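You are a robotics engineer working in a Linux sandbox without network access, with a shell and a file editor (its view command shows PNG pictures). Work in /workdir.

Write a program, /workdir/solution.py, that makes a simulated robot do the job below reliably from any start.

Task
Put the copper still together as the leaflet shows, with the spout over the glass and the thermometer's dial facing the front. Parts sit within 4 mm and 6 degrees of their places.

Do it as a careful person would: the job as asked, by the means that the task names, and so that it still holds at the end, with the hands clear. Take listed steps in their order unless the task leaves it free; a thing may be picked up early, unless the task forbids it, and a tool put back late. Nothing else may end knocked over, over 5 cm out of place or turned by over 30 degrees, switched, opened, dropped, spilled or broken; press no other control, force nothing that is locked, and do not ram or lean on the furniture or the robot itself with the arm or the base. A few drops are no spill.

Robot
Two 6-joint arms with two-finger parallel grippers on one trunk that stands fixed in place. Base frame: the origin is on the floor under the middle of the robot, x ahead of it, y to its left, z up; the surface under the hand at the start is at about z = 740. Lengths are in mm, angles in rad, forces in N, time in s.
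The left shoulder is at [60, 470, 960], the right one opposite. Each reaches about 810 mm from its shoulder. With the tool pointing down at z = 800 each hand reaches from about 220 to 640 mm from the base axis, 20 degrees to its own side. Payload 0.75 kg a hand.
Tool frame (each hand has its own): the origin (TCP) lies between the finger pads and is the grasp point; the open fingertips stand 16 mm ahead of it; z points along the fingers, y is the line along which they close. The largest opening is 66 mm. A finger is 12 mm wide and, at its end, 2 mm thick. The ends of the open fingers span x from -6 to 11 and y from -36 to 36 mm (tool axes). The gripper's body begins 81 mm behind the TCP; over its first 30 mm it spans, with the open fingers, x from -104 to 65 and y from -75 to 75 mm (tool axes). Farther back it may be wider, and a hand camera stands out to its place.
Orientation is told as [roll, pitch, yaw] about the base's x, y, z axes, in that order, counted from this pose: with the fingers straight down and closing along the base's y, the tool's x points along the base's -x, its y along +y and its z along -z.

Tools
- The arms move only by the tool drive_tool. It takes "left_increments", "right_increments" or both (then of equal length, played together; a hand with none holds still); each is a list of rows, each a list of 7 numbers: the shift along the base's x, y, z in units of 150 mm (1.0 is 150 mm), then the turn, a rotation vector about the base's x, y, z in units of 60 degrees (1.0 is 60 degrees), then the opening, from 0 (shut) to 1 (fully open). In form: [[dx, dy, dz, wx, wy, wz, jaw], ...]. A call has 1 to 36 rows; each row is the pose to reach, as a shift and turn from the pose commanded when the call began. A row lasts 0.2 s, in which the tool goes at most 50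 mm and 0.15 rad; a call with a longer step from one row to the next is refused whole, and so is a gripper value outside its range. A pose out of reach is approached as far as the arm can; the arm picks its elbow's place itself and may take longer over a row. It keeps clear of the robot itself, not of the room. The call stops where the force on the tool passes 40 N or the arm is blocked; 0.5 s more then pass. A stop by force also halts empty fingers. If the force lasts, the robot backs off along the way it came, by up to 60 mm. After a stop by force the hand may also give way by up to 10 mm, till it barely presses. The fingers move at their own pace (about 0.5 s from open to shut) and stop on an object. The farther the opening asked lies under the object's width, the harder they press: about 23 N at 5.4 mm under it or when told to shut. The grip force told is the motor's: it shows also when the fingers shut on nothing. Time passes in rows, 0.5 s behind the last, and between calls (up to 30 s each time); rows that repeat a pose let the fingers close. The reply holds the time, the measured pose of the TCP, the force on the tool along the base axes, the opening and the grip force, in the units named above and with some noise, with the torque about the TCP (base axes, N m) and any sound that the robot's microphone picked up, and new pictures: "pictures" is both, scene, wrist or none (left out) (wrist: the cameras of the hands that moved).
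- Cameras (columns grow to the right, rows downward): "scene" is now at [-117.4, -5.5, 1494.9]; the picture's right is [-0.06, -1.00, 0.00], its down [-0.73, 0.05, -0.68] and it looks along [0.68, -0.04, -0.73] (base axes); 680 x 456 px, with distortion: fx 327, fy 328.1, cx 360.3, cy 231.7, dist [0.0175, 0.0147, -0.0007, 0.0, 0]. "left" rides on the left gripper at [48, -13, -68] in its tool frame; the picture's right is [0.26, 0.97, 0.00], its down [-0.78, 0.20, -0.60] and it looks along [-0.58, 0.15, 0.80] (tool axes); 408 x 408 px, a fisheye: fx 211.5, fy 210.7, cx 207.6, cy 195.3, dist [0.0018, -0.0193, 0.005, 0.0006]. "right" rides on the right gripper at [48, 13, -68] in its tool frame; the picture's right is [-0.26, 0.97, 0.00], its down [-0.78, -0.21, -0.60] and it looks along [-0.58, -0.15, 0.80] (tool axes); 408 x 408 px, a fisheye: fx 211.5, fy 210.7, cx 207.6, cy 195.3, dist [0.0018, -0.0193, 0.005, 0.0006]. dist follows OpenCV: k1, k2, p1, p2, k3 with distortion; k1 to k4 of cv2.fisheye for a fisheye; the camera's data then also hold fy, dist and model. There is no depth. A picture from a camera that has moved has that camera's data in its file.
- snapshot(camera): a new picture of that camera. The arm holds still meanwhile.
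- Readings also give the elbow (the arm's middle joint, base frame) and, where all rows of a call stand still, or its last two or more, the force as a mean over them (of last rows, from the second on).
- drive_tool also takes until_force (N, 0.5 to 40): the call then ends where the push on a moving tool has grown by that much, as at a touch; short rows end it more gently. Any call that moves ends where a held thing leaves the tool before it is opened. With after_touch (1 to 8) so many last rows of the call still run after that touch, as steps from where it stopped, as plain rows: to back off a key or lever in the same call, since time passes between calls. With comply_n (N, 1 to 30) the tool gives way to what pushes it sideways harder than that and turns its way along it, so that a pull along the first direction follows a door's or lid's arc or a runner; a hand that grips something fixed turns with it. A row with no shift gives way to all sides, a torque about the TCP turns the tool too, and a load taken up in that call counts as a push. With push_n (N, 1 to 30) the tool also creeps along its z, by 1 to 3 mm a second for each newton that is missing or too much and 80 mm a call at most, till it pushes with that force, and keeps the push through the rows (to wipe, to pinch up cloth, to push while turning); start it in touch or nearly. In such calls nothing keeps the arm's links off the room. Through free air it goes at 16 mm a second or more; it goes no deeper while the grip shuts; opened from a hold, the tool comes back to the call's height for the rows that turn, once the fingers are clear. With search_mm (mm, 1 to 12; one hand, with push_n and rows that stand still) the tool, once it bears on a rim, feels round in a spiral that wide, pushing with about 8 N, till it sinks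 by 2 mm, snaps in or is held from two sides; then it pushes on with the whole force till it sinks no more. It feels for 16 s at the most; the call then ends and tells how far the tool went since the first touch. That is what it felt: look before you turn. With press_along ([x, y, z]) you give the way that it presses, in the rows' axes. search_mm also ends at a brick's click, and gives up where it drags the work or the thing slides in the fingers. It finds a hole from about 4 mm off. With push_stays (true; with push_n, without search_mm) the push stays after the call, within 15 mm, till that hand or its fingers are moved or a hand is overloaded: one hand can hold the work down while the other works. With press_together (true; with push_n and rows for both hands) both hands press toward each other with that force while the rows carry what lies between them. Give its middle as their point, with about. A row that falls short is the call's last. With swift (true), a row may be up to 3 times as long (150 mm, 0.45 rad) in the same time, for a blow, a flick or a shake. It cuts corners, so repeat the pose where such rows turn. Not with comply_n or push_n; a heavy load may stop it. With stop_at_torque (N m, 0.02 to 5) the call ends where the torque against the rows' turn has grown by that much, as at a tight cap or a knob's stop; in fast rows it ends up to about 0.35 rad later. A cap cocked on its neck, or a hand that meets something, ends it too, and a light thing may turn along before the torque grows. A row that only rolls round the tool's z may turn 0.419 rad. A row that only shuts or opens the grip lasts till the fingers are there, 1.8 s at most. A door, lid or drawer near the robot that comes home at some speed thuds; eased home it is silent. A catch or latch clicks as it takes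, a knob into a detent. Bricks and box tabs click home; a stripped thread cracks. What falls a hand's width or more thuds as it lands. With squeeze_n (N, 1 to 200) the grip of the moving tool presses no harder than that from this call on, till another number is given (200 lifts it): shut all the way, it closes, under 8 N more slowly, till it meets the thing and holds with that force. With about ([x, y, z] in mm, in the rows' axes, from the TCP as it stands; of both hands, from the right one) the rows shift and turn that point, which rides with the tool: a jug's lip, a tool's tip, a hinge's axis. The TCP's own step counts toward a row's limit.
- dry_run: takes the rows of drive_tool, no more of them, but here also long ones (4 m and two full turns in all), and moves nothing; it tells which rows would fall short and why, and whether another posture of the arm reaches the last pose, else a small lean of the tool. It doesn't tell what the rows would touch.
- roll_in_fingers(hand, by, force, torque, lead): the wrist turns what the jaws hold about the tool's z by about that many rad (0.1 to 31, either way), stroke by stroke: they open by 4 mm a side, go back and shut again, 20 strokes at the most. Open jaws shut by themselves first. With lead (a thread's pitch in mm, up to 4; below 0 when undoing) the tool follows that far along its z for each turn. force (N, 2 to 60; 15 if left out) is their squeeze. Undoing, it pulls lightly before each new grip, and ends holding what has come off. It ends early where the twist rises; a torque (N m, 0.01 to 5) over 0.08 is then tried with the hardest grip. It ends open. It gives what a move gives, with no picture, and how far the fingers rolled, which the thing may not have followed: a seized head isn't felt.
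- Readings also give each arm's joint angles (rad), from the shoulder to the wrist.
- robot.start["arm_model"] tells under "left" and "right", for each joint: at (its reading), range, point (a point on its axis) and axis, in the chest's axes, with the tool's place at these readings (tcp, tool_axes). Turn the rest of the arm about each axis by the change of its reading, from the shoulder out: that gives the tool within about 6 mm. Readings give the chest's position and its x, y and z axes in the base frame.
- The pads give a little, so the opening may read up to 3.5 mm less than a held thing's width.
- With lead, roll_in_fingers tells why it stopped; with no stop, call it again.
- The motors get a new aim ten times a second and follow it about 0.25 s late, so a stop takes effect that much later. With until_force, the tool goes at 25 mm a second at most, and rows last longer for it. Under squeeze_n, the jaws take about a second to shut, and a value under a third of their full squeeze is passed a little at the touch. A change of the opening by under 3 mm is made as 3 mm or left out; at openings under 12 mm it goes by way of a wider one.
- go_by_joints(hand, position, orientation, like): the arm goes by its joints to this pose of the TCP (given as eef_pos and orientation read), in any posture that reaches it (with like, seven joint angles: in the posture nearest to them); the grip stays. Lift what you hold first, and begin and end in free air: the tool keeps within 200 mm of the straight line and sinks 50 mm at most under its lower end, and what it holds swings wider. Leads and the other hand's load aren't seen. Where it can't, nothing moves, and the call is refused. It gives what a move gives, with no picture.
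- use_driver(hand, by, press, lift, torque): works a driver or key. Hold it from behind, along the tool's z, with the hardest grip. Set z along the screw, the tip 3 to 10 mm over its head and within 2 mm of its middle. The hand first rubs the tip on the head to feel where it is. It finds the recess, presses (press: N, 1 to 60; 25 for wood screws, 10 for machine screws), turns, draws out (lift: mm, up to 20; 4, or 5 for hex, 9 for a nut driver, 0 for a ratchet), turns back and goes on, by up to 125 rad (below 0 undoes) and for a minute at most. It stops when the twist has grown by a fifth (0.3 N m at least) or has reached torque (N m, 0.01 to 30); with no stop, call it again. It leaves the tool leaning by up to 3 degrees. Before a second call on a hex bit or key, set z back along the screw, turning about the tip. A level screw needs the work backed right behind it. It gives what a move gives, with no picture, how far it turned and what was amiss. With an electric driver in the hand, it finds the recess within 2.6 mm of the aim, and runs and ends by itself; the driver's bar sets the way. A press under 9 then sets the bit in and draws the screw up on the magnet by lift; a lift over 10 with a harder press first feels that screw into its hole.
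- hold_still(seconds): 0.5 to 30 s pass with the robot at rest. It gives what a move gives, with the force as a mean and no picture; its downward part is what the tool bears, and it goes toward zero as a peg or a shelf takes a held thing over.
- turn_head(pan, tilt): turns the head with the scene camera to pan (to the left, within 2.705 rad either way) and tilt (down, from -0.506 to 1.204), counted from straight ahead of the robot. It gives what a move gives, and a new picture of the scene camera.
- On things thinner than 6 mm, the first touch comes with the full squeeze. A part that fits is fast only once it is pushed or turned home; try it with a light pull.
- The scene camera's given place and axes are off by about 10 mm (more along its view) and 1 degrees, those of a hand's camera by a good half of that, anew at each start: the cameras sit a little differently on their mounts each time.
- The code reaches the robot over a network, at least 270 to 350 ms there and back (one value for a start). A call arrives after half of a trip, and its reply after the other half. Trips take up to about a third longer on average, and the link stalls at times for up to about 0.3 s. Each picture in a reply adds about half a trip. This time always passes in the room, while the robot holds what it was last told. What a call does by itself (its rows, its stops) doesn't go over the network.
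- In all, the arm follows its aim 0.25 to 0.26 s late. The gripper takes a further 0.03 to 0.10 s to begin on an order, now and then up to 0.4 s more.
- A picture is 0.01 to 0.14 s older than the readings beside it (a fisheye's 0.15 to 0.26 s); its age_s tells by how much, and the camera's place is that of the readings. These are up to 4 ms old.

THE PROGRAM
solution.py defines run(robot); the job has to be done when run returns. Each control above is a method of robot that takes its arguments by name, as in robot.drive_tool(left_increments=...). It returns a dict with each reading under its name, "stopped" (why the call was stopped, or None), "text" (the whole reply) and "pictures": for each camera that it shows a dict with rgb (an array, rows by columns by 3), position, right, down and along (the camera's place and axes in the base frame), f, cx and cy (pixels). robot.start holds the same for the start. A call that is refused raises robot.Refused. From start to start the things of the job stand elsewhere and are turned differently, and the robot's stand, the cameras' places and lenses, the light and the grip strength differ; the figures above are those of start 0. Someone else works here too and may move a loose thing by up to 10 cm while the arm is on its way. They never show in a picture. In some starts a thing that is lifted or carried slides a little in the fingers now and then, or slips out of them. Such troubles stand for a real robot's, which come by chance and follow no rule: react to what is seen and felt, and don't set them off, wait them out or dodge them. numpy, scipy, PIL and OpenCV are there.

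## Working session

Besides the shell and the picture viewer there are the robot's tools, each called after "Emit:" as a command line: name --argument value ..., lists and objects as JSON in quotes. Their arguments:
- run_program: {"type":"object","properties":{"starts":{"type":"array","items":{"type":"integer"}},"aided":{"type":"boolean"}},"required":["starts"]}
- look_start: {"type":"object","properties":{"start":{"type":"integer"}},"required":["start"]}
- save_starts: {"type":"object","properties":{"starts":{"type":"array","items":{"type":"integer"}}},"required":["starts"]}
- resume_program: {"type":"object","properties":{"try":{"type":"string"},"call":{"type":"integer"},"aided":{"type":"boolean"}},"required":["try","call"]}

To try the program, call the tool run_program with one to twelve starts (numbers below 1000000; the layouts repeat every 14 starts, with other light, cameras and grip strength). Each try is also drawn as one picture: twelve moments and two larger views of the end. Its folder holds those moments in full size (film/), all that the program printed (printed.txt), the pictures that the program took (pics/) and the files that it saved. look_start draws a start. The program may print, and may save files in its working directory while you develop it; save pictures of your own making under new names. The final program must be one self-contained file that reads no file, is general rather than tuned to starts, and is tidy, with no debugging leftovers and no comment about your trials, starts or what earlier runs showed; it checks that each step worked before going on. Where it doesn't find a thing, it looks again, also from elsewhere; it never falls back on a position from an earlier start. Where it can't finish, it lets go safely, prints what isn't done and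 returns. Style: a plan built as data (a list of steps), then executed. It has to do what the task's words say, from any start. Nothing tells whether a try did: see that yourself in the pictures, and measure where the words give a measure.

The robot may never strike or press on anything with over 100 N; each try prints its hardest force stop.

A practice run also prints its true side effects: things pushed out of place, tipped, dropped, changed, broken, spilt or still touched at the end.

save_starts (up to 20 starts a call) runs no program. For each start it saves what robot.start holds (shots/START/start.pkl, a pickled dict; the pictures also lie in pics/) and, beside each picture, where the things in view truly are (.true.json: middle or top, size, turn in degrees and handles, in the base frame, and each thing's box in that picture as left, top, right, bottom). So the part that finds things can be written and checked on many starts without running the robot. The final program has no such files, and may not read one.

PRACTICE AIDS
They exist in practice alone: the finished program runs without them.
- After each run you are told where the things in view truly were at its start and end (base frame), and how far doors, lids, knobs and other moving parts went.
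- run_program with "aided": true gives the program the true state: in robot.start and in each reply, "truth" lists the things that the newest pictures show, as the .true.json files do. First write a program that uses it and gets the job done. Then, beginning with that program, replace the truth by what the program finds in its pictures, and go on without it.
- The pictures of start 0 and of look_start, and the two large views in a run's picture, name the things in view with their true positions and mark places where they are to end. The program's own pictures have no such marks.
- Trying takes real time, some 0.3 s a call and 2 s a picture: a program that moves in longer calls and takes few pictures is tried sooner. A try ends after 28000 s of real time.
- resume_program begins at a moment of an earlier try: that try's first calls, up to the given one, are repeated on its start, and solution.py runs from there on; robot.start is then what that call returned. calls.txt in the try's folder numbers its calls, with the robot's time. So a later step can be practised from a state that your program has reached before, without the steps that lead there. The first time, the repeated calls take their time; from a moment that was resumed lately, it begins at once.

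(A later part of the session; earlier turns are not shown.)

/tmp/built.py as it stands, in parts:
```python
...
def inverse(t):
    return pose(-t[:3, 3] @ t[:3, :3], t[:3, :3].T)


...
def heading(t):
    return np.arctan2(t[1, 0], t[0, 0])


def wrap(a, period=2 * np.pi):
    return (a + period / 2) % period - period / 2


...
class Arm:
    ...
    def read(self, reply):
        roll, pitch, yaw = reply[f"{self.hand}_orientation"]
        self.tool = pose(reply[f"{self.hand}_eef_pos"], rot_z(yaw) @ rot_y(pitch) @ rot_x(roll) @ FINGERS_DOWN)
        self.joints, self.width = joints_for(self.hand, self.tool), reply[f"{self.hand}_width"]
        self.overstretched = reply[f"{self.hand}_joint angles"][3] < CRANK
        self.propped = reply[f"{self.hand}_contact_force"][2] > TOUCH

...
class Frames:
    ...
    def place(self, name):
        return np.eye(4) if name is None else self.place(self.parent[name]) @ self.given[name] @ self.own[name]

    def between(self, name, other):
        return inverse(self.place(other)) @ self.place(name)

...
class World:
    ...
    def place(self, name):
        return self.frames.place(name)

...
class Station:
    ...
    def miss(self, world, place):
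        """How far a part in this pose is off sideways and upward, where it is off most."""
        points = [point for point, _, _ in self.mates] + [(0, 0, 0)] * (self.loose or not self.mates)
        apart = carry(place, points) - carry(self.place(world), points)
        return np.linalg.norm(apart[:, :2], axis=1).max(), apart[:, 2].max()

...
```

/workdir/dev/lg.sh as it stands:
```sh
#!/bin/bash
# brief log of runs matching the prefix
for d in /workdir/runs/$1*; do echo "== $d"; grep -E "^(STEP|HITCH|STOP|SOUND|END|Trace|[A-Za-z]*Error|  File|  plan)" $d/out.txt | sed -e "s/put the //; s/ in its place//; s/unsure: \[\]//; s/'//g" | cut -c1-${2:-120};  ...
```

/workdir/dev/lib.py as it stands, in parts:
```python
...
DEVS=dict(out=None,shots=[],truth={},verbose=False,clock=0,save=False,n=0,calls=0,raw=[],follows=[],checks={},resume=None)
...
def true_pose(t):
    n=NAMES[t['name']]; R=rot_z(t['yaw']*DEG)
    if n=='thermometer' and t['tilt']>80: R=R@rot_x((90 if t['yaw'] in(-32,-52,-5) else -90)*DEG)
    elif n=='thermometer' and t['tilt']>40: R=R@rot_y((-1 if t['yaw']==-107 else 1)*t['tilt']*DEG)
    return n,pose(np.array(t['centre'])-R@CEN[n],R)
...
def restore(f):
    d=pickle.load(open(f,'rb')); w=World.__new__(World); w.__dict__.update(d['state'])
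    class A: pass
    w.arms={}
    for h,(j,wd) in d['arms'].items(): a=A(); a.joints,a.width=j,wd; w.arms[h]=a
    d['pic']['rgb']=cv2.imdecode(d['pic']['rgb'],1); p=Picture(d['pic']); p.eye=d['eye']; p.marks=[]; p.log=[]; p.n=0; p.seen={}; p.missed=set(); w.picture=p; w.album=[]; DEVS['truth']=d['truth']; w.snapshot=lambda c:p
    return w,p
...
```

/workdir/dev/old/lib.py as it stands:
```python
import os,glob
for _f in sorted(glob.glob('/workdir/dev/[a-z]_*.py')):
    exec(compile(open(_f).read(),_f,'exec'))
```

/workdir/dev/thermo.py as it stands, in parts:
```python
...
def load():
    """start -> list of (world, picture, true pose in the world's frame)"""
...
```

Emit:
run_program --starts '[106,107,108,109,110,111,112,113,114,115]' --aided true

```text
start 106: the program ran to its end; ended at 826 s after 365 calls; force stops 0; side effects: none; picture: runs/026_start106/film.png
truly, at the start (base frame, mm): still base middle [377.0, 28.0, 779.0], turned -2.0 degrees; spirit burner middle [432.0, 461.0, 758.0], turned -178.0 degrees; iron trivet middle [679.0, 289.0, 769.0], turned 89.0 degrees; copper pot middle [440.0, 310.0, 784.0], turned -10.0 degrees; onion head middle [649.0, 513.0, 779.0], turned -146.0 degrees; tasting glass middle [544.0, -252.0, 764.0], turned -9.0 degrees; cooling bucket middle [484.0, -152.0, 792.0], turned -5.0 degrees; swan neck pipe middle [650.0, -186.0, 799.0], turned -91.0 degrees; dial thermometer middle [642.0, -344.0, 766.0], turned -40.0 degrees; pipe holder middle [650.0, -213.0, 770.0], turned -91.0 degrees
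truly, at the end (base frame, mm): still base middle [377.0, 28.0, 779.0], turned -2.0 degrees; iron trivet middle [291.0, 32.0, 777.0], turned -1.0 degrees; copper pot middle [290.0, 28.0, 842.0], turned -2.0 degrees; onion head middle [290.0, 28.0, 913.0], turned 123.0 degrees; tasting glass middle [509.0, 25.0, 780.0], turned -82.0 degrees; cooling bucket middle [452.0, 26.0, 864.0], turned -2.0 degrees; swan neck pipe middle [361.0, 28.0, 951.0], turned -1.0 degrees; dial thermometer middle [321.0, 29.0, 1011.0], turned -2.0 degrees

start 107: the program ran to its end; ended at 800 s after 319 calls; force stops 0; side effects: none; picture: runs/026_start107/film.png
truly, at the start (base frame, mm): still base middle [451.0, -3.0, 779.0], turned -151.0 degrees; spirit burner middle [714.0, 337.0, 758.0], turned -85.0 degrees; iron trivet middle [607.0, 230.0, 769.0], turned 2.0 degrees; copper pot middle [388.0, 275.0, 784.0], turned 6.0 degrees; onion head middle [405.0, 522.0, 779.0], turned -28.0 degrees; tasting glass middle [517.0, -371.0, 764.0], turned -89.0 degrees; cooling bucket middle [323.0, -254.0, 792.0], turned 135.0 degrees; swan neck pipe middle [626.0, -294.0, 799.0], turned -107.0 degrees; dial thermometer middle [642.0, -468.0, 746.0], turned -52.0 degrees; pipe holder middle [618.0, -321.0, 770.0], turned -107.0 degrees
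truly, at the end (base frame, mm): still base middle [451.0, -3.0, 779.0], turned -151.0 degrees; iron trivet middle [526.0, 41.0, 777.0], turned -32.0 degrees; copper pot middle [525.0, 36.0, 842.0], turned -152.0 degrees; onion head middle [526.0, 37.0, 913.0], turned 51.0 degrees; tasting glass middle [335.0, -65.0, 780.0], turned 119.0 degrees; cooling bucket middle [384.0, -37.0, 864.0], turned -153.0 degrees; swan neck pipe middle [464.0, 4.0, 951.0], turned -152.0 degrees; dial thermometer middle [500.0, 23.0, 1011.0], turned -152.0 degrees

start 108: the program ran to its end; ended at 823 s after 358 calls; force stops 0; side effects: none; picture: runs/026_start108/film.png
truly, at the start (base frame, mm): still base middle [470.0, -5.0, 779.0], turned 0.0 degrees; spirit burner middle [349.0, 368.0, 758.0], turned 48.0 degrees; iron trivet middle [647.0, 315.0, 769.0], turned 52.0 degrees; copper pot middle [410.0, 225.0, 784.0], turned 147.0 degrees; onion head middle [618.0, 483.0, 779.0], turned 138.0 degrees; tasting glass middle [515.0, -407.0, 764.0], turned -67.0 degrees; cooling bucket middle [399.0, -286.0, 792.0], turned -12.0 degrees; swan neck pipe middle [594.0, -256.0, 799.0], turned -86.0 degrees; dial thermometer middle [650.0, -432.0, 746.0], turned -5.0 degrees; pipe holder middle [596.0, -283.0, 770.0], turned -86.0 degrees
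truly, at the end (base frame, mm): still base middle [470.0, -5.0, 779.0], turned 0.0 degrees; iron trivet middle [384.0, -1.0, 777.0], turned 0.0 degrees; copper pot middle [383.0, -4.0, 842.0], turned 0.0 degrees; onion head middle [384.0, -3.0, 913.0], turned 139.0 degrees; tasting glass middle [602.0, -6.0, 780.0], turned -140.0 degrees; cooling bucket middle [546.0, -5.0, 864.0], turned -1.0 degrees; swan neck pipe middle [455.0, -4.0, 951.0], turned 0.0 degrees; dial thermometer middle [415.0, -3.0, 1011.0], turned 0.0 degrees

start 109: the program ran to its end; ended at 818 s after 362 calls; force stops 0; side effects: none; picture: runs/026_start109/film.png
truly, at the start (base frame, mm): still base middle [351.0, -121.0, 779.0], turned -76.0 degrees; spirit burner middle [514.0, 487.0, 758.0], turned -113.0 degrees; iron trivet middle [626.0, 106.0, 769.0], turned 35.0 degrees; copper pot middle [356.0, 269.0, 784.0], turned 166.0 degrees; onion head middle [510.0, 298.0, 779.0], turned -175.0 degrees; tasting glass middle [376.0, -435.0, 764.0], turned -107.0 degrees; cooling bucket middle [628.0, -50.0, 792.0], turned -10.0 degrees; swan neck pipe middle [611.0, -232.0, 799.0], turned -108.0 degrees; dial thermometer middle [524.0, -476.0, 753.0], turned -107.0 degrees; pipe holder middle [602.0, -258.0, 770.0], turned -108.0 degrees
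truly, at the end (base frame, mm): still base middle [351.0, -121.0, 779.0], turned -76.0 degrees; iron trivet middle [333.0, -36.0, 777.0], turned -76.0 degrees; copper pot middle [330.0, -38.0, 842.0], turned 104.0 degrees; onion head middle [331.0, -39.0, 913.0], turned 56.0 degrees; tasting glass middle [384.0, -247.0, 780.0], turned -3.0 degrees; cooling bucket middle [371.0, -194.0, 864.0], turned -76.0 degrees; swan neck pipe middle [349.0, -107.0, 951.0], turned -75.0 degrees; dial thermometer middle [340.0, -68.0, 1011.0], turned -76.0 degrees

start 110: the program ran to its end; ended at 842 s after 334 calls; force stops 0; side effects: none; picture: runs/026_start110/film.png
truly, at the start (base frame, mm): still base middle [395.0, -114.0, 779.0], turned -59.0 degrees; spirit burner middle [449.0, 331.0, 758.0], turned 42.0 degrees; iron trivet middle [589.0, 178.0, 769.0], turned 26.0 degrees; copper pot middle [383.0, 198.0, 784.0], turned -14.0 degrees; onion head middle [613.0, 396.0, 779.0], turned 125.0 degrees; tasting glass middle [443.0, -387.0, 764.0], turned -40.0 degrees; cooling bucket middle [736.0, -341.0, 792.0], turned -62.0 degrees; swan neck pipe middle [593.0, -219.0, 799.0], turned -91.0 degrees; dial thermometer middle [660.0, -306.0, 746.0], turned -45.0 degrees; pipe holder middle [593.0, -246.0, 770.0], turned -91.0 degrees
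truly, at the end (base frame, mm): still base middle [395.0, -114.0, 779.0], turned -59.0 degrees; iron trivet middle [347.0, -40.0, 777.0], turned 61.0 degrees; copper pot middle [349.0, -39.0, 842.0], turned 122.0 degrees; onion head middle [350.0, -40.0, 913.0], turned 34.0 degrees; tasting glass middle [463.0, -227.0, 780.0], turned -129.0 degrees; cooling bucket middle [434.0, -177.0, 864.0], turned -59.0 degrees; swan neck pipe middle [386.0, -100.0, 951.0], turned -59.0 degrees; dial thermometer middle [364.0, -67.0, 1011.0], turned -61.0 degrees
While trying to put the thermometer in its place: the thermometer has slid in the fingers

start 111: the program ran to its end; ended at 1012 s after 471 calls; force stops 0; side effects: none; picture: runs/026_start111/film.png
truly, at the start (base frame, mm): still base middle [346.0, -73.0, 779.0], turned -98.0 degrees; spirit burner middle [652.0, -91.0, 758.0], turned 1.0 degrees; iron trivet middle [618.0, 169.0, 769.0], turned -124.0 degrees; copper pot middle [329.0, 238.0, 784.0], turned -24.0 degrees; onion head middle [513.0, 339.0, 779.0], turned 95.0 degrees; tasting glass middle [457.0, -424.0, 764.0], turned -114.0 degrees; cooling bucket middle [311.0, -387.0, 792.0], turned 17.0 degrees; swan neck pipe middle [654.0, -253.0, 799.0], turned -104.0 degrees; dial thermometer middle [626.0, -415.0, 766.0], turned -131.0 degrees; pipe holder middle [647.0, -280.0, 770.0], turned -104.0 degrees
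truly, at the end (base frame, mm): still base middle [346.0, -72.0, 779.0], turned -98.0 degrees; iron trivet middle [356.0, 10.0, 777.0], turned 142.0 degrees; copper pot middle [358.0, 13.0, 842.0], turned -98.0 degrees; onion head middle [358.0, 13.0, 913.0], turned 8.0 degrees; tasting glass middle [328.0, -202.0, 780.0], turned 140.0 degrees; cooling bucket middle [337.0, -146.0, 864.0], turned -99.0 degrees; swan neck pipe middle [350.0, -56.0, 951.0], turned -98.0 degrees; dial thermometer middle [354.0, -17.0, 1011.0], turned -98.0 degrees

start 112: the program ran to its end; ended at 873 s after 350 calls; force stops 0; side effects: none; picture: runs/026_start112/film.png
truly, at the start (base frame, mm): still base middle [359.0, -82.0, 779.0], turned 87.0 degrees; spirit burner middle [326.0, 295.0, 758.0], turned 93.0 degrees; iron trivet middle [711.0, 192.0, 769.0], turned -51.0 degrees; copper pot middle [454.0, 178.0, 784.0], turned 4.0 degrees; onion head middle [617.0, 353.0, 779.0], turned -132.0 degrees; tasting glass middle [383.0, -504.0, 764.0], turned 141.0 degrees; cooling bucket middle [442.0, -356.0, 792.0], turned -63.0 degrees; swan neck pipe middle [643.0, -277.0, 799.0], turned -85.0 degrees; dial thermometer middle [799.0, -394.0, 753.0], turned 160.0 degrees; pipe holder middle [645.0, -305.0, 770.0], turned -85.0 degrees; still leaflet middle [810.0, -116.0, 873.0], turned -87.0 degrees
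truly, at the end (base frame, mm): still base middle [359.0, -82.0, 779.0], turned 87.0 degrees; spirit burner middle [354.0, -166.0, 774.0], turned -2.0 degrees; iron trivet middle [350.0, -168.0, 777.0], turned 87.0 degrees; copper pot middle [352.0, -169.0, 842.0], turned -93.0 degrees; onion head middle [352.0, -168.0, 913.0], turned 85.0 degrees; tasting glass middle [367.0, 48.0, 780.0], turned 21.0 degrees; cooling bucket middle [363.0, -8.0, 864.0], turned 87.0 degrees; swan neck pipe middle [357.0, -99.0, 951.0], turned 86.0 degrees; dial thermometer middle [354.0, -139.0, 1011.0], turned 86.0 degrees

start 113: the program ran to its end; ended at 754 s after 319 calls; force stops 0; side effects: none; picture: runs/026_start113/film.png
truly, at the start (base frame, mm): still base middle [458.0, 39.0, 779.0], turned -27.0 degrees; spirit burner middle [593.0, 364.0, 758.0], turned 80.0 degrees; iron trivet middle [751.0, 337.0, 769.0], turned -134.0 degrees; copper pot middle [462.0, 324.0, 784.0], turned -177.0 degrees; onion head middle [564.0, 474.0, 779.0], turned -2.0 degrees; tasting glass middle [419.0, -256.0, 764.0], turned -95.0 degrees; cooling bucket middle [747.0, -346.0, 792.0], turned -67.0 degrees; swan neck pipe middle [614.0, -245.0, 799.0], turned -92.0 degrees; dial thermometer middle [610.0, -367.0, 778.0], turned -92.0 degrees; pipe holder middle [613.0, -273.0, 770.0], turned -92.0 degrees
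truly, at the end (base frame, mm): still base middle [458.0, 39.0, 779.0], turned -27.0 degrees; iron trivet middle [385.0, 76.0, 777.0], turned -147.0 degrees; copper pot middle [383.0, 78.0, 842.0], turned 153.0 degrees; onion head middle [382.0, 78.0, 913.0], turned 59.0 degrees; tasting glass middle [575.0, -20.0, 780.0], turned 153.0 degrees; cooling bucket middle [525.0, 5.0, 864.0], turned -27.0 degrees; swan neck pipe middle [444.0, 45.0, 951.0], turned -27.0 degrees; dial thermometer middle [408.0, 63.0, 1011.0], turned -27.0 degrees

start 114: the program ran to its end; ended at 801 s after 345 calls; force stops 0; side effects: none; picture: runs/026_start114/film.png
truly, at the start (base frame, mm): still base middle [452.0, -56.0, 779.0], turned 0.0 degrees; spirit burner middle [623.0, 147.0, 758.0], turned 140.0 degrees; iron trivet middle [526.0, 309.0, 769.0], turned 143.0 degrees; copper pot middle [322.0, 326.0, 784.0], turned -116.0 degrees; onion head middle [725.0, 322.0, 779.0], turned -59.0 degrees; tasting glass middle [404.0, -383.0, 764.0], turned -124.0 degrees; cooling bucket middle [445.0, -262.0, 792.0], turned 70.0 degrees; swan neck pipe middle [635.0, -257.0, 799.0], turned -80.0 degrees; dial thermometer middle [706.0, -367.0, 766.0], turned -138.0 degrees
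truly, at the end (base frame, mm): still base middle [453.0, -56.0, 779.0], turned 0.0 degrees; iron trivet middle [365.0, -59.0, 777.0], turned 121.0 degrees; copper pot middle [369.0, -56.0, 842.0], turned 1.0 degrees; onion head middle [368.0, -57.0, 913.0], turned -157.0 degrees; tasting glass middle [584.0, -54.0, 780.0], turned 150.0 degrees; cooling bucket middle [529.0, -56.0, 864.0], turned 1.0 degrees; swan neck pipe middle [437.0, -56.0, 951.0], turned 0.0 degrees; dial thermometer middle [398.0, -56.0, 1011.0], turned 1.0 degrees

start 115: the program ran to its end; ended at 1096 s after 426 calls; force stops 0; side effects: none; picture: runs/026_start115/film.png
truly, at the start (base frame, mm): still base middle [481.0, 88.0, 779.0], turned 161.0 degrees; spirit burner middle [552.0, 271.0, 758.0], turned -162.0 degrees; iron trivet middle [581.0, 391.0, 769.0], turned 95.0 degrees; copper pot middle [316.0, 359.0, 784.0], turned -61.0 degrees; onion head middle [757.0, 501.0, 779.0], turned 84.0 degrees; tasting glass middle [500.0, -302.0, 764.0], turned -58.0 degrees; cooling bucket middle [457.0, -133.0, 792.0], turned 96.0 degrees; swan neck pipe middle [613.0, -203.0, 799.0], turned -93.0 degrees; dial thermometer middle [597.0, -479.0, 753.0], turned 87.0 degrees; pipe holder middle [612.0, -230.0, 770.0], turned -93.0 degrees
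truly, at the end (base frame, mm): still base middle [481.0, 88.0, 779.0], turned 161.0 degrees; spirit burner middle [563.0, 60.0, 774.0], turned 98.0 degrees; iron trivet middle [560.0, 57.0, 777.0], turned 161.0 degrees; copper pot middle [560.0, 61.0, 842.0], turned 161.0 degrees; onion head middle [561.0, 61.0, 913.0], turned 40.0 degrees; tasting glass middle [356.0, 131.0, 780.0], turned -175.0 degrees; cooling bucket middle [410.0, 114.0, 864.0], turned 159.0 degrees; swan neck pipe middle [495.0, 84.0, 951.0], turned 161.0 degrees; dial thermometer middle [532.0, 71.0, 1011.0], turned 161.0 degrees
While trying to put the pot in its place: the pot isn't where it was
```

```bash
cd /workdir/runs; ls 026_start106 | grep -v -E '^[wvc][0-9]' ; cat 026_start106/printed.txt | head; grep -c . 026_start1*/out.txt; grep -E "^(HITCH|STOP|SOUND|END)" 026_start1*/out.txt | cut -c1-150
```

```text
calls.txt
film
film.png
out.txt
pics
printed.txt
raw.pkl
solution.py
start.pkl
026_start106/out.txt:346
026_start107/out.txt:308
026_start108/out.txt:359
026_start109/out.txt:370
026_start110/out.txt:346
026_start111/out.txt:492
026_start112/out.txt:322
026_start113/out.txt:319
026_start114/out.txt:328
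026_start115/out.txt:429
026_start106/out.txt:END clock 825.3 real 1185 cpu 104
026_start107/out.txt:END clock 799.7 real 1136 cpu 103
026_start108/out.txt:END clock 822.9 real 1217 cpu 105
026_start109/out.txt:END clock 818.2 real 1207 cpu 102
026_start110/out.txt:HITCH the thermometer has slid in the fingers
026_start110/out.txt:END clock 841.8 real 1217 cpu 134
026_start111/out.txt:END clock 1012.3 real 1528 cpu 115
026_start112/out.txt:END clock 872.8 real 1274 cpu 136
026_start113/out.txt:END clock 754.1 real 1121 cpu 97
026_start114/out.txt:END clock 800.5 real 1183 cpu 106
026_start115/out.txt:HITCH the pot isn't where it was
026_start115/out.txt:END clock 1095.8 real 1530 cpu 176
```

```bash
cd /workdir/runs; cat > ../dev/fin.py <<'EOF'
# true final offsets of aided runs
import sys,glob,pickle
from lib import *
for d in sorted(glob.glob(f'/workdir/runs/{sys.argv[1]}*')):
    T=pickle.load(open(sorted(glob.glob(d+'/w*.pkl'))[-1],'rb'))['truth']; B=true_pose(T['base'])[1]; out=[]
    for s in PLAN[1:-1]:
        if s.name not in T: out.append(s.name[:4]+' ?'); continue
        P=inverse(B)@true_pose(T[s.name])[1]; off=P[:3,3]-s.goals[0].local[:3,3]
        out.append(f"{s.name[:4]} {np.linalg.norm(off):.1f}"+(f"/{wrap(heading(P),2*np.pi/len(s.goals))/DEG:.0f}" if len(s.goals)<ROUND else '')+(f"t{T[s.name]['tilt']:.0f}" if T[s.name]['tilt']>1 else ''))
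    print(d[-8:],' '.join(out))
EOF
cd ../dev; python fin.py 026; ./lg.sh 026_start111 110; ./lg.sh 026_start115 110 | head -30
```

```text
start106 burn 1.4 triv 2.7/1 pot 3.6/0 head 3.6 glas 1.8 buck 0.9/0 pipe 1.1/1 ther 1.4/0
start107 burn 1.7 triv 1.2/-1 pot 2.3/-1 head 1.5 glas 2.0 buck 2.1/-2 pipe 0.3/-1 ther 1.1/-1
start108 burn 0.2 triv 1.2/0 pot 2.3/0 head 2.3 glas 1.2 buck 0.5/-1 pipe 1.0/0 ther 2.0/0
start109 burn 0.8 triv 1.9/0 pot 0.8/0 head 0.9 glas 1.9 buck 1.7/0 pipe 1.7/1 ther 2.3/0t6
start110 burn 1.5 triv 1.3/0 pot 3.1/1 head 1.7 glas 0.6 buck 1.8/0 pipe 1.7/0 ther 2.7/-2t6
start111 burn 0.9 triv 0.7/-0 pot 1.0/0 head 1.0 glas 0.3 buck 2.0/-1 pipe 2.2/0 ther 0.6/0t3
start112 burn 1.1 triv 1.7/0 pot 3.4/0 head 2.8 glas 1.6 buck 1.5/0 pipe 2.4/-1 ther 3.0/-1
start113 burn 2.0 triv 1.6/0 pot 1.0/0 head 0.7 glas 0.6 buck 0.5/0 pipe 1.0/0 ther 1.4/0
start114 burn 2.0 triv 1.2/1 pot 1.1/1 head 1.1 glas 2.0 buck 0.5/1 pipe 1.0/0 ther 0.0/1
start115 burn 1.7 triv 0.4/0 pot 1.6/0 head 0.9 glas 0.9 buck 0.8/-2 pipe 0.9/0 ther 1.4/0t3
== /workdir/runs/026_start111
STEP c0 t0 find the base and the parts unsure: [base, pot, bucket, head, holder, burner, glass, trivet, pipe, 
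STEP c35 t78 burner unsure: [base, pot, bucket, head, holder, burner, glass, trivet, pipe, thermometer]
  plan burner: right cost 3.1 of 3.1 (direct 3.1) width 47.9 swivel 0 tilt 40
STEP c108 t318 trivet 
  plan trivet: left cost 0.1 of 0.1 (direct 0.1) width 3.8 swivel 0 tilt 8
STEP c133 t371 pot 
  plan pot: left cost 0.0 of 0.0 (direct 0.0) width 52.6 swivel 0 tilt 0
STEP c152 t407 head 
  plan head: left cost 1.3 of 1.3 (direct 1.3) width 21 swivel 0 tilt 8
STEP c173 t447 glass 
  plan glass: right cost 0.0 of 0.0 (direct 0.0) width 39.0 swivel 0 tilt 0
STEP c193 t497 bucket 
  plan bucket: right cost 0.1 of 0.1 (direct 0.1) width 21.2 swivel 0 tilt 8
STEP c213 t535 pipe 
  plan pipe: right cost 1.9 of 1.9 (direct 1.9) width 11.9 swivel 0 tilt 21
STEP c237 t577 thermometer 
  plan thermometer: right cost 1.0 of 1.0 (direct 1.0) width 11.4 swivel 0 tilt 32
STEP c268 t633 thermometer unsure: [thermometer]
  plan twist thermometer: right cost 0.4 width 11.4 from -3 to 0
STEP c308 t703 thermometer unsure: [thermometer]
  plan twist thermometer: right cost 0.4 width 11.4 from 3 to 0
STEP c332 t743 thermometer unsure: [thermometer]
  plan twist thermometer: right cost 0.4 width 11.4 from 2 to 0
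STEP c358 t797 thermometer unsure: [thermometer]
STEP c363 t807 check the whole still 
STEP c369 t822 thermometer 
  plan twist thermometer: right cost 0.4 width 11.4 from -3 to 0
STEP c395 t860 thermometer unsure: [thermometer]
  plan twist thermometer: right cost 0.4 width 11.4 from 3 to 0
STEP c431 t917 pipe unsure: [pipe, thermometer]
STEP c441 t945 thermometer 
  plan twist thermometer: right cost 0.4 width 11.4 from -2 to 0
STEP c459 t980 thermometer unsure: [thermometer]
STEP c464 t990 check the whole still 
END clock 1012.3 real 1528 cpu 115
== /workdir/runs/026_start115
STEP c0 t0 find the base and the parts unsure: [base, pot, bucket, head, holder, burner, glass, trivet, pipe, 
STEP c35 t80 burner unsure: [base, pot, bucket, head, holder, burner, glass, trivet, pipe, thermometer]
  plan burner: left cost 1.4 of 1.4 (direct 1.4) width 47.9 swivel 0 tilt 16
STEP c130 t438 trivet 
  plan trivet: left cost 0.2 of 0.2 (direct 0.2) width 3.8 swivel 0 tilt 16
STEP c149 t477 pot 
  plan pot: left cost 0.5 of 0.5 (direct 0.5) width 52.6 swivel 0 tilt 24
HITCH the pot isnt where it was
STEP c156 t495 pot unsure: [pot]
  plan pot: left cost 0.5 of 0.5 (direct 0.5) width 52.6 swivel 0 tilt 24
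STEP c184 t549 head 
  plan head: left cost 3.1 of 3.1 (direct 3.1) width 21 swivel 0 tilt 32
STEP c205 t590 glass 
  plan glass: right cost 1.6 of 1.6 (direct 1.6) width 39.0 swivel 0 tilt 40
STEP c228 t650 bucket 
  plan bucket: right cost 1.3 of 1.3 (direct 1.3) width 21.2 swivel 0 tilt 40
STEP c249 t689 pipe 
  plan pipe: right cost 16.4 of 16.4 (direct inf) width 13.3 swivel 0 tilt 56
STEP c279 t757 pipe 
  plan pipe: left cost 5.6 of 5.6 (direct 5.6) width 13.3 swivel 0 tilt 18
STEP c303 t831 thermometer 
  plan thermometer: right cost 7.0 of 7.0 (direct 7.0) width 11.4 swivel 0 tilt 1
STEP c333 t903 thermometer unsure: [thermometer]
  plan twist thermometer: left cost 5.6 width 33.4 from -89 to 0
STEP c359 t964 thermometer unsure: [thermometer]
  plan twist thermometer: left cost 0.4 width 11.4 from -0 to 0
STEP c386 t1012 thermometer unsure: [thermometer]
  plan twist thermometer: left cost 0.4 width 11.4 from 2 to 0
STEP c412 t1055 thermometer unsure: [thermometer]
```

```bash
cd /workdir/runs; for r in 026_start106 026_start112 026_start110; do echo $r; grep -E "check (pot|triv|head)" $r/out.txt | cut -c1-140; done; grep -A14 "plan pot" 026_start106/out.txt | cut -c1-170 | head -40
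```

```text
026_start106
  check trivet 470.9 -7.8 mm tilt 0.1 turn -29.5 true [296.2 271.4   0.5] yaw 91 tilt 0
  check trivet 470.9 -7.8 mm tilt 0.1 turn -29.5 true [296.2 271.4   0.5] yaw 91 tilt 0
  check pot 318.9 -58.1 mm tilt 0.0 turn -8.0 true [ 53.1 284.    0.5] yaw -8 tilt 0
  check head 606.5 -133.9 mm tilt 0.1 turn 0.0 true [254.9 494.2   0.5] yaw -144 tilt 0
  check head 606.5 -133.9 mm tilt 0.1 turn 0.0 true [254.9 494.2   0.5] yaw -144 tilt 0
  check trivet 1.1 -0.1 mm tilt 0.3 turn -0.1 true [-86.   -2.5   8.5] yaw 1 tilt 0
  check pot 1.8 0.1 mm tilt 0.5 turn -0.4 true [-86.9  -3.   58.5] yaw 0 tilt 0
  check head 0.6 0.7 mm tilt 0.2 turn 0.0 true [-86.9  -3.  134.5] yaw 125 tilt 0
026_start112
  check trivet 504.8 -8.1 mm tilt 0.0 turn -17.3 true [ 289.7 -334.6    0.5] yaw -138 tilt 0
  check trivet 504.8 -8.1 mm tilt 0.0 turn -17.3 true [ 289.7 -334.6    0.5] yaw -138 tilt 0
  check trivet 256.7 -7.8 mm tilt 0.3 turn -55.6 true [  92.6 -182.9    0.5] yaw -176 tilt 0
  check pot 361.5 -58.0 mm tilt 0.1 turn -82.1 true [264.6 -81.3   0.5] yaw -83 tilt 0
  check pot 361.5 -58.0 mm tilt 0.1 turn -82.1 true [264.6 -81.3   0.5] yaw -83 tilt 0
  check head 587.1 -134.5 mm tilt 0.0 turn 0.0 true [ 447.9 -234.9    0.5] yaw 141 tilt 0
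  check head 587.1 -134.5 mm tilt 0.0 turn 0.0 true [ 447.9 -234.9    0.5] yaw 141 tilt 0
  check trivet 1.0 0.1 mm tilt 0.1 turn 0.3 true [-86.4   1.    8.5] yaw -0 tilt 0
  check pot 1.5 -0.1 mm tilt 0.3 turn 0.5 true [-87.2   2.4  58.5] yaw -180 tilt 0
  check head 0.2 0.1 mm tilt 0.3 turn 0.0 true [-86.2   2.5 134.5] yaw -2 tilt 0
026_start110
  check trivet 325.3 -7.8 mm tilt 0.1 turn -35.0 true [-146.9  316.4    0.5] yaw 85 tilt 0
  check trivet 325.3 -7.8 mm tilt 0.1 turn -35.0 true [-146.9  316.4    0.5] yaw 85 tilt 0
  check pot 241.4 -58.2 mm tilt 0.1 turn 44.8 true [-273.6  150.4    0.5] yaw 45 tilt 0
  check pot 241.4 -58.2 mm tilt 0.1 turn 44.8 true [-273.6  150.4    0.5] yaw 45 tilt 0
  check head 511.6 -134.3 mm tilt 0.0 turn -0.0 true [-324.9  449.5    0.5] yaw -176 tilt 0
  check head 511.6 -134.3 mm tilt 0.0 turn -0.0 true [-324.9  449.5    0.5] yaw -176 tilt 0
  check trivet 1.0 0.3 mm tilt 0.5 turn 0.1 true [-85.1  -1.3   8.5] yaw 120 tilt 0
  check pot 1.3 -0.2 mm tilt 0.4 turn 0.6 true [-88.   -0.8  58.5] yaw -179 tilt 0
  check head 0.6 0.3 mm tilt 0.2 turn 0.0 true [-86.6  -0.5 134.5] yaw 93 tilt 0
  plan pot: left cost 0.0 of 0.0 (direct 0.0) width 52.6 swivel 0 tilt 0
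   #47 c127 l left 0.92/0.3 base 0.63/0.3 pot 0.82/0.6v36 hold 0.81/0.6 buck 0.61/0.5v4 pipe 0.77/0.2v20 pot [-2.5  4.5 -0.1] yaw 0.6 tilt 0.1/0
    approach 28: off 51.9 mm 0.6 deg [ -0.6  -0.9 -51.9]
   #48 c129 l left 0.89/0.5 pot 0.79/0.7v36 base 0.66/0.6 hold 0.76/0.3 buck 0.60/0.4v4 pipe 0.68/0.3v18 pot [-2.5  4.6 -0.1] yaw 0.6 tilt 0.1/0
    approach 0: off 26.2 mm 0.5 deg [  1.8   0.  -26.2]
   #49 c131 l left 0.85/0.4 pot 0.76/1.2v38 base 0.65/0.5 hold 0.70/0.3 buck 0.47/0.3v5 pipe 0.57/0.3v13 pot [-2.5  4.6 -0. ] yaw 0.6 tilt 0.2/0
    approach 0: off 1.5 mm 0.2 deg [ 0.2 -0.8  1.3]
    closed: width 52.0 of 52.6, grip off [-0.1  0.   1.6 -0.1  0.2 -0. ]
   #50 c134 l pot 0.72/0.4v34 base 0.61/0.4 hold 0.73/0.5 buck 0.50/0.3v8 pipe 0.69/0.2v20 pot [-2.6  4.5  0.9] yaw 0.5 tilt 0.5/1
  to base [-85.   0.  58.] 180
   #51 c136 l pot 0.62/0.5v26 base 0.64/0.5 hold 0.76/0.3 buck 0.71/1.0v2 pipe 0.95/0.1v7 pot [-1.2  3.2  0.2] yaw 0.9 tilt 0.4/1
   #52 c138 l pot 0.58/0.3v15 base 0.63/0.3 hold 0.78/0.4 buck 0.71/0.6v3 pipe 0.94/0.2v9 pot [-2.2  3.1  0.8] yaw 0.7 tilt 0.5/1
    to 14 [0. 0. 0.] off [-0.4  2.2 10.9] [2.0, -2.3, -1.5] true [-86.1  -0.   68.5] yaw 0 tilt 1
   #53 c140 l pot 0.55/1.2v15 base 0.70/0.3 hold 0.78/0.4 buck 0.69/1.0v4 pipe 0.94/0.1v10 pot [-1.6  3.6  0.2] yaw 0.5 tilt 0.4/0
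    to -3.0 [0. 0. 0.] off [-0.6 -1.   0.3] [1.4, -3.9, 13.5] true [-86.9  -3.   58.5] yaw 0 tilt 0
```

```bash
cd /workdir/dev; cat > t58.py <<'EOF'
import sys,glob,pickle
from lib import *
rows={s.name:[] for s in PLAN[1:-1]}
for d in sorted(glob.glob('/workdir/runs/02[1256]_*')):
    fs=sorted(glob.glob(d+'/w*.pkl'))
    if not fs or 'check the whole still' not in open(d+'/out.txt').read(): continue
    w,p=restore(fs[-1]); T=DEVS['truth']; B=true_pose(T['base'])[1]
    for s in PLAN[1:-1]:
        if s.name not in T or s.name not in w.trust: continue
        P=inverse(B)@true_pose(T[s.name])[1]; off=P[:3,3]-s.goals[0].local[:3,3]
        e=w.frames.between(s.name,'base')[:3,3]-s.goals[0].local[:3,3]
        rows[s.name].append(np.r_[off,e,s.goals[0].miss(w,w.place(s.name))[0]])
for n,r in rows.items():
    r=np.array(r); r=r[np.linalg.norm(r[:,:3],axis=1)<10]
    t,e=np.linalg.norm(r[:,:2],axis=1),np.linalg.norm(r[:,3:5],axis=1)
    print(f'{n:12s} n{len(r)} true mean',r[:,:3].mean(0),'sd',r[:,:3].std(0),'est mean',r[:,3:6].mean(0),'sd',r[:,3:6].std(0),'diff sd',(r[:,:3]-r[:,3:6]).std(0),'top true',np.sort(t)[-4:],'top est',np.sort(e)[-4:],'miss',np.sort(r[:,6])[-3:])
EOF
python t58.py
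```

```text
burner       n32 true mean [-0.2 -0.2  0.2] sd [1.  0.9 0. ] est mean [-0.3 -0.2  0.1] sd [0.9 0.7 0.1] diff sd [0.5 0.7 0.1] top true [2.  2.  2.1 2.2] top est [1.5 1.5 1.5 1.8] miss [1.5 1.5 1.8]
trivet       n32 true mean [ 0.  -0.2  0.3] sd [1.  1.1 0. ] est mean [-0.3 -0.1  0.1] sd [0.7 0.6 0.2] diff sd [0.8 0.9 0.2] top true [2.1 2.1 2.1 2.7] top est [1.5 1.5 1.5 1.8] miss [1.5 1.5 1.8]
pot          n32 true mean [-0.4  0.2  0.5] sd [1.5 1.3 0. ] est mean [-0.5  0.   0.2] sd [1.3 1.4 0.2] diff sd [0.5 0.6 0.2] top true [3.1 3.3 3.3 3.6] top est [2.7 2.7 2.8 3. ] miss [2.1 2.2 2.2]
head         n32 true mean [-0.1  0.3  0.5] sd [1.2 1.5 0. ] est mean [-0.4 -0.   0.7] sd [1.2 1.5 0.4] diff sd [0.7 0.8 0.4] top true [3.2 3.5 3.6 4. ] top est [2.8 3.  3.  3.1] miss [1.  1.2 1.5]
glass        n32 true mean [ 0.  -0.2  0.2] sd [0.8 1.1 0. ] est mean [ 0.2 -0.2  0.2] sd [0.6 0.5 0.1] diff sd [0.4 0.9 0.1] top true [2.  2.  2.  2.1] top est [1.1 1.2 1.2 1.3] miss [1.2 1.2 1.3]
bucket       n32 true mean [ 0.1  0.1 -0.1] sd [0.9 0.9 0. ] est mean [ 0.  -0.1  0.1] sd [0.8 0.5 0.2] diff sd [0.6 0.7 0.2] top true [1.8 2.  2.1 2.8] top est [1.4 1.5 1.5 1.5] miss [1.5 1.5 1.5]
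pipe         n32 true mean [0.  0.3 0. ] sd [1.2 1.  0. ] est mean [-0.  -0.2  0.5] sd [1.5 1.8 0.4] diff sd [1.1 1.7 0.4] top true [2.2 2.4 2.4 2.7] top est [ 2.5  2.7  3.5 10.1] miss [2.5 5.  9.2]
thermometer  n32 true mean [0.1 0.3 0. ] sd [1.4 1.7 0. ] est mean [-0.1  0.   0.4] sd [1.6 2.1 0.6] diff sd [1.1 1.  0.6] top true [3.2 3.8 3.9 4.5] top est [3.7 4.3 4.9 5.5] miss [2.4 2.6 7.2]
```

```bash
cd /workdir/dev; cat > t59.py <<'EOF'
import sys,glob,pickle
from lib import *
for d in sorted(glob.glob('/workdir/runs/02[1256]_*')):
    fs=sorted(glob.glob(d+'/w*.pkl'))
    if not fs or 'check the whole still' not in open(d+'/out.txt').read(): continue
    w,p=restore(fs[-1]); T=DEVS['truth']; B=true_pose(T['base'])[1]; out=[]; big=False
    for s in (PLAN[4],PLAN[7],PLAN[8]):
        P=inverse(B)@true_pose(T[s.name])[1]; off=P[:3,3]-s.goals[0].local[:3,3]
        e=w.frames.between(s.name,'base')[:3,3]-s.goals[0].local[:3,3]
        out.append(f"{s.name[:4]} true {off[:2]} est {e[:2]} tilt {T[s.name]['tilt']}"); big|=max(np.linalg.norm(off[:2]),np.linalg.norm(e[:2]))>3.1
    if big: print(d[-12:],' | '.join(out))
EOF
python t59.py
```

```text
/021_start76 head true [-0.6  3.9] est [-1.2  2.5] tilt 0 | pipe true [-0.9  1.8] est [-3.   1.7] tilt 0 | ther true [-0.6  1.7] est [-2.6 -0.8] tilt 3
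/021_start77 head true [0.9 2.9] est [0.1 3. ] tilt 0 | pipe true [0.8 2. ] est [1.  0.9] tilt 0 | ther true [1.9 3.3] est [2.3 3.7] tilt 6
/021_start78 head true [-2.  -0.5] est [-1.3 -1. ] tilt 0 | pipe true [-1.  -0.3] est [-0.8  0. ] tilt 0 | ther true [-3. -1.] est [-1.8 -1.1] tilt 6
/021_start80 head true [ 1. -3.] est [ 0.1 -3.1] tilt 0 | pipe true [ 1. -2.] est [-0.6 -1.1] tilt 0 | ther true [ 2. -4.] est [ 1.1 -4.8] tilt 6
/021_start81 head true [ 0.4 -0.5] est [ 0.9 -2.4] tilt 0 | pipe true [ 0.4 -0.5] est [ 5.2 -8.7] tilt 0 | ther true [-0.1 -1.7] est [ 4.5 -3.1] tilt 7
/021_start83 head true [-3.3  1.2] est [-1.9  1.1] tilt 0 | pipe true [-2.4  1.3] est [-1.5 -2. ] tilt 0 | ther true [-2.2  3.1] est [-0.8  3.6] tilt 6
/022_start90 head true [ 0.5 -1.3] est [-0.2 -2.8] tilt 0 | pipe true [-0.3 -0.3] est [-0.6 -1. ] tilt 0 | ther true [-0.1 -1.5] est [-0.8 -3.2] tilt 0
/022_start92 head true [-1.1  1. ] est [-0.5  1.1] tilt 0 | pipe true [-1.1  1.4] est [-1.2  1. ] tilt 0 | ther true [-1.1  3. ] est [-1.5  2.8] tilt 4
025_start102 head true [0.4 1.2] est [0.1 2.3] tilt 0 | pipe true [-0.1  0.4] est [0.2 1.9] tilt 0 | ther true [0.6 1.3] est [-0.4  3.4] tilt 0
025_start104 head true [-1.1  1. ] est [-1.6 -0.3] tilt 0 | pipe true [-0.5 -1.3] est [-1.1 -1.2] tilt 0 | ther true [-0.1 -1.5] est [-0.9 -3. ] tilt 3
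026_start106 head true [-1.9 -3. ] est [-2.1 -2.1] tilt 0 | pipe true [-1.  -0.6] est [-1.7 -0.7] tilt 0 | ther true [-1. -1.] est [-1.9 -0.9] tilt 0
```

```bash
cd /workdir/runs; for r in 026_start109 026_start110; do echo $r; awk '/plan thermometer/{f=1} f' $r/out.txt | grep -v -E "^   #|dial marks|approach" | cut -c1-170 | tail -32; done
```

```text
026_start109
    ease 1.11 -0.1 true [-55.3   1.4 280. ] yaw 1 tilt 3
    to -1.0 0.0 off [-0.5  0.3  0.1] [-6.1, 8.4, -0.5] true [-55.3   1.4 280. ] yaw 1 tilt 2
    ease 0.54 0.1 true [-55.3   1.4 280. ] yaw 1 tilt 2
    opened true [-54.3   1.2 280. ] yaw 1 tilt 6
    released true [-54.3   1.2 280. ] yaw 1 tilt 6
STEP c321 t726 put the thermometer in its place unsure: ['thermometer']
    confirm thermometer: seen True moved 0.4 1.3 settled True [-3.   2.5  0.4] yaw -0.5 tilt 2.7/6
    confirm thermometer: seen True moved 0.7 1.8 settled True [-2.7  2.1  0.2] yaw -0.7 tilt 4.4/6
  check thermometer 2.2 -0.1 mm tilt 4.3 turn -0.2 true [-54.3   1.2 280. ] yaw 1 tilt 6
  plan twist thermometer: left cost 0.4 width 11.4 from -0 to 0
    closed: width 10.9 of 11.4, grip off [-1.5  0.   0.6 -0.2 -0.5 -0.1]
    to -1.0 0.0 off [-0.6 -0.2  0.6] [5.4, -10.2, 2.6] true [-54.3   1.2 280. ] yaw 1 tilt 1
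    ease 0.68 0.6 true [-54.3   1.2 280. ] yaw 1 tilt 1
    to -1.0 0.0 off [-0.1  0.2  0.2] [-5.3, 9.5, -2.9] true [-53.8   3.1 280. ] yaw 1 tilt 1
    ease 0.26 0.2 true [-53.8   3.1 280. ] yaw 1 tilt 1
    opened true [-54.1   2.1 280. ] yaw 0 tilt 6
    released true [-54.1   2.1 280. ] yaw 0 tilt 6
STEP c349 t782 put the thermometer in its place unsure: ['thermometer']
    confirm thermometer: seen True moved 0.2 0.8 settled True [-2.6  3.3  0.4] yaw -0.0 tilt 4.0/6
    confirm thermometer: seen True moved 0.6 0.7 settled True [-2.4  2.9  0.1] yaw -0.3 tilt 4.3/6
  check thermometer 2.0 -0.2 mm tilt 4.0 turn -0.8 true [-54.1   2.1 280. ] yaw 0 tilt 6
STEP c355 t799 check the whole still unsure: []
  check burner 0.8 0.0 mm tilt 0.6 turn 0.0 true [-84.4   0.4  16.5] yaw 33 tilt 0
  check trivet 1.2 0.1 mm tilt 0.2 turn -0.2 true [-86.8  -0.4   8.5] yaw 0 tilt 0
  check pot 0.7 -0.3 mm tilt 0.2 turn 0.3 true [-85.6  -0.3  58.5] yaw -180 tilt 0
  check head 0.8 0.7 mm tilt 0.3 turn -0.0 true [-84.4   0.4 134.5] yaw 132 tilt 0
  check glass 0.9 0.2 mm tilt 0.2 turn 0.0 true [130.2   1.5  16.5] yaw 73 tilt 0
  check bucket 0.3 0.4 mm tilt 0.5 turn 0.2 true [55.2  1.7 72.5] yaw 0 tilt 0
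  check pipe 0.8 0.5 mm tilt 0.3 turn 0.6 true [-14.1   1.4 164. ] yaw 1 tilt 0
  check thermometer 2.1 -0.1 mm tilt 4.3 turn -1.2 true [-54.1   2.1 280. ] yaw 0 tilt 6
  check lean apart 2.01 
END clock 818.2 real 1207 cpu 102
026_start110
    ease 1.25 -1.2 true [-55.7  -1.5 280. ] yaw 64 tilt 1
    to -1.0 0.0 off [ 0.2  1.1 -1. ] [0.1, 1.1, 3.5] true [-54.9  -2.  280. ] yaw 64 tilt 3
    ease 1.08 -1.0 true [-54.9  -2.  280. ] yaw 64 tilt 3
    to -1.0 0.0 off [ 0.3  0.7 -0.9] [0.1, 1.8, 2.7] true [-54.9  -2.  280. ] yaw 64 tilt 5
    ease 0.77 -0.9 true [-54.9  -2.  280. ] yaw 64 tilt 5
    opened true [-54.9  -2.  280. ] yaw 64 tilt 5
    released true [-54.9  -2.  280. ] yaw 64 tilt 5
STEP c289 t721 put the thermometer in its place unsure: ['thermometer']
    confirm thermometer: seen True moved 3.0 6.4 settled True [ 9.3 -6.1  1. ] yaw -1.0 tilt 3.5/5
    confirm thermometer: seen True moved 0.7 1.2 settled True [ 9.7 -6.3  0.5] yaw -1.6 tilt 3.5/5
  check thermometer 1.7 -0.6 mm tilt 3.6 turn 62.9 true [-54.9  -2.  280. ] yaw 64 tilt 5
  plan twist thermometer: left cost 2.1 width 11.4 from 63 to 0
    closed: width 10.7 of 11.4, grip off [ 0.1  0.  -1.1  0.2 -0.1 -0.2]
    to -1.0 0.0 off [-0.   0.3 -0.1] [-3.6, 7.7, -0.3] true [-56.3  -2.4 280. ] yaw -3 tilt 1
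    ease 0.33 -0.1 true [-56.3  -2.4 280. ] yaw -3 tilt 1
    opened true [-56.3  -2.4 280. ] yaw -2 tilt 6
    released true [-56.3  -2.4 280. ] yaw -2 tilt 6
STEP c321 t804 put the thermometer in its place unsure: ['thermometer']
    confirm thermometer: seen True moved 0.2 1.6 settled True [ 9.7 -5.5  0.7] yaw -1.9 tilt 4.2/6
    confirm thermometer: seen True moved 1.3 1.8 settled True [10.1 -6.3  0.1] yaw -1.5 tilt 3.7/6
  check thermometer 1.7 -0.5 mm tilt 3.7 turn -2.8 true [-56.3  -2.4 280. ] yaw -2 tilt 6
STEP c327 t823 check the whole still unsure: []
  check burner 1.1 0.2 mm tilt 0.6 turn 0.0 true [-84.9  -1.5  16.5] yaw 52 tilt 0
  check trivet 1.0 0.3 mm tilt 0.5 turn 0.1 true [-85.1  -1.3   8.5] yaw 120 tilt 0
  check pot 1.3 -0.2 mm tilt 0.4 turn 0.6 true [-88.   -0.8  58.5] yaw -179 tilt 0
  check head 0.6 0.3 mm tilt 0.2 turn 0.0 true [-86.6  -0.5 134.5] yaw 93 tilt 0
  check glass 1.0 0.3 mm tilt 0.4 turn 0.0 true [131.9   0.1  16.5] yaw -70 tilt 0
  check bucket 0.6 -0.0 mm tilt 0.3 turn -0.0 true [53.6  1.  72.5] yaw -0 tilt 0
  check pipe 0.7 0.4 mm tilt 1.0 turn -0.4 true [-16.6  -0.5 164. ] yaw -0 tilt 0
  check thermometer 1.6 -0.5 mm tilt 3.4 turn -2.9 true [-56.3  -2.4 280. ] yaw -2 tilt 6
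  check lean apart 1.20 
END clock 841.8 real 1217 cpu 134
```

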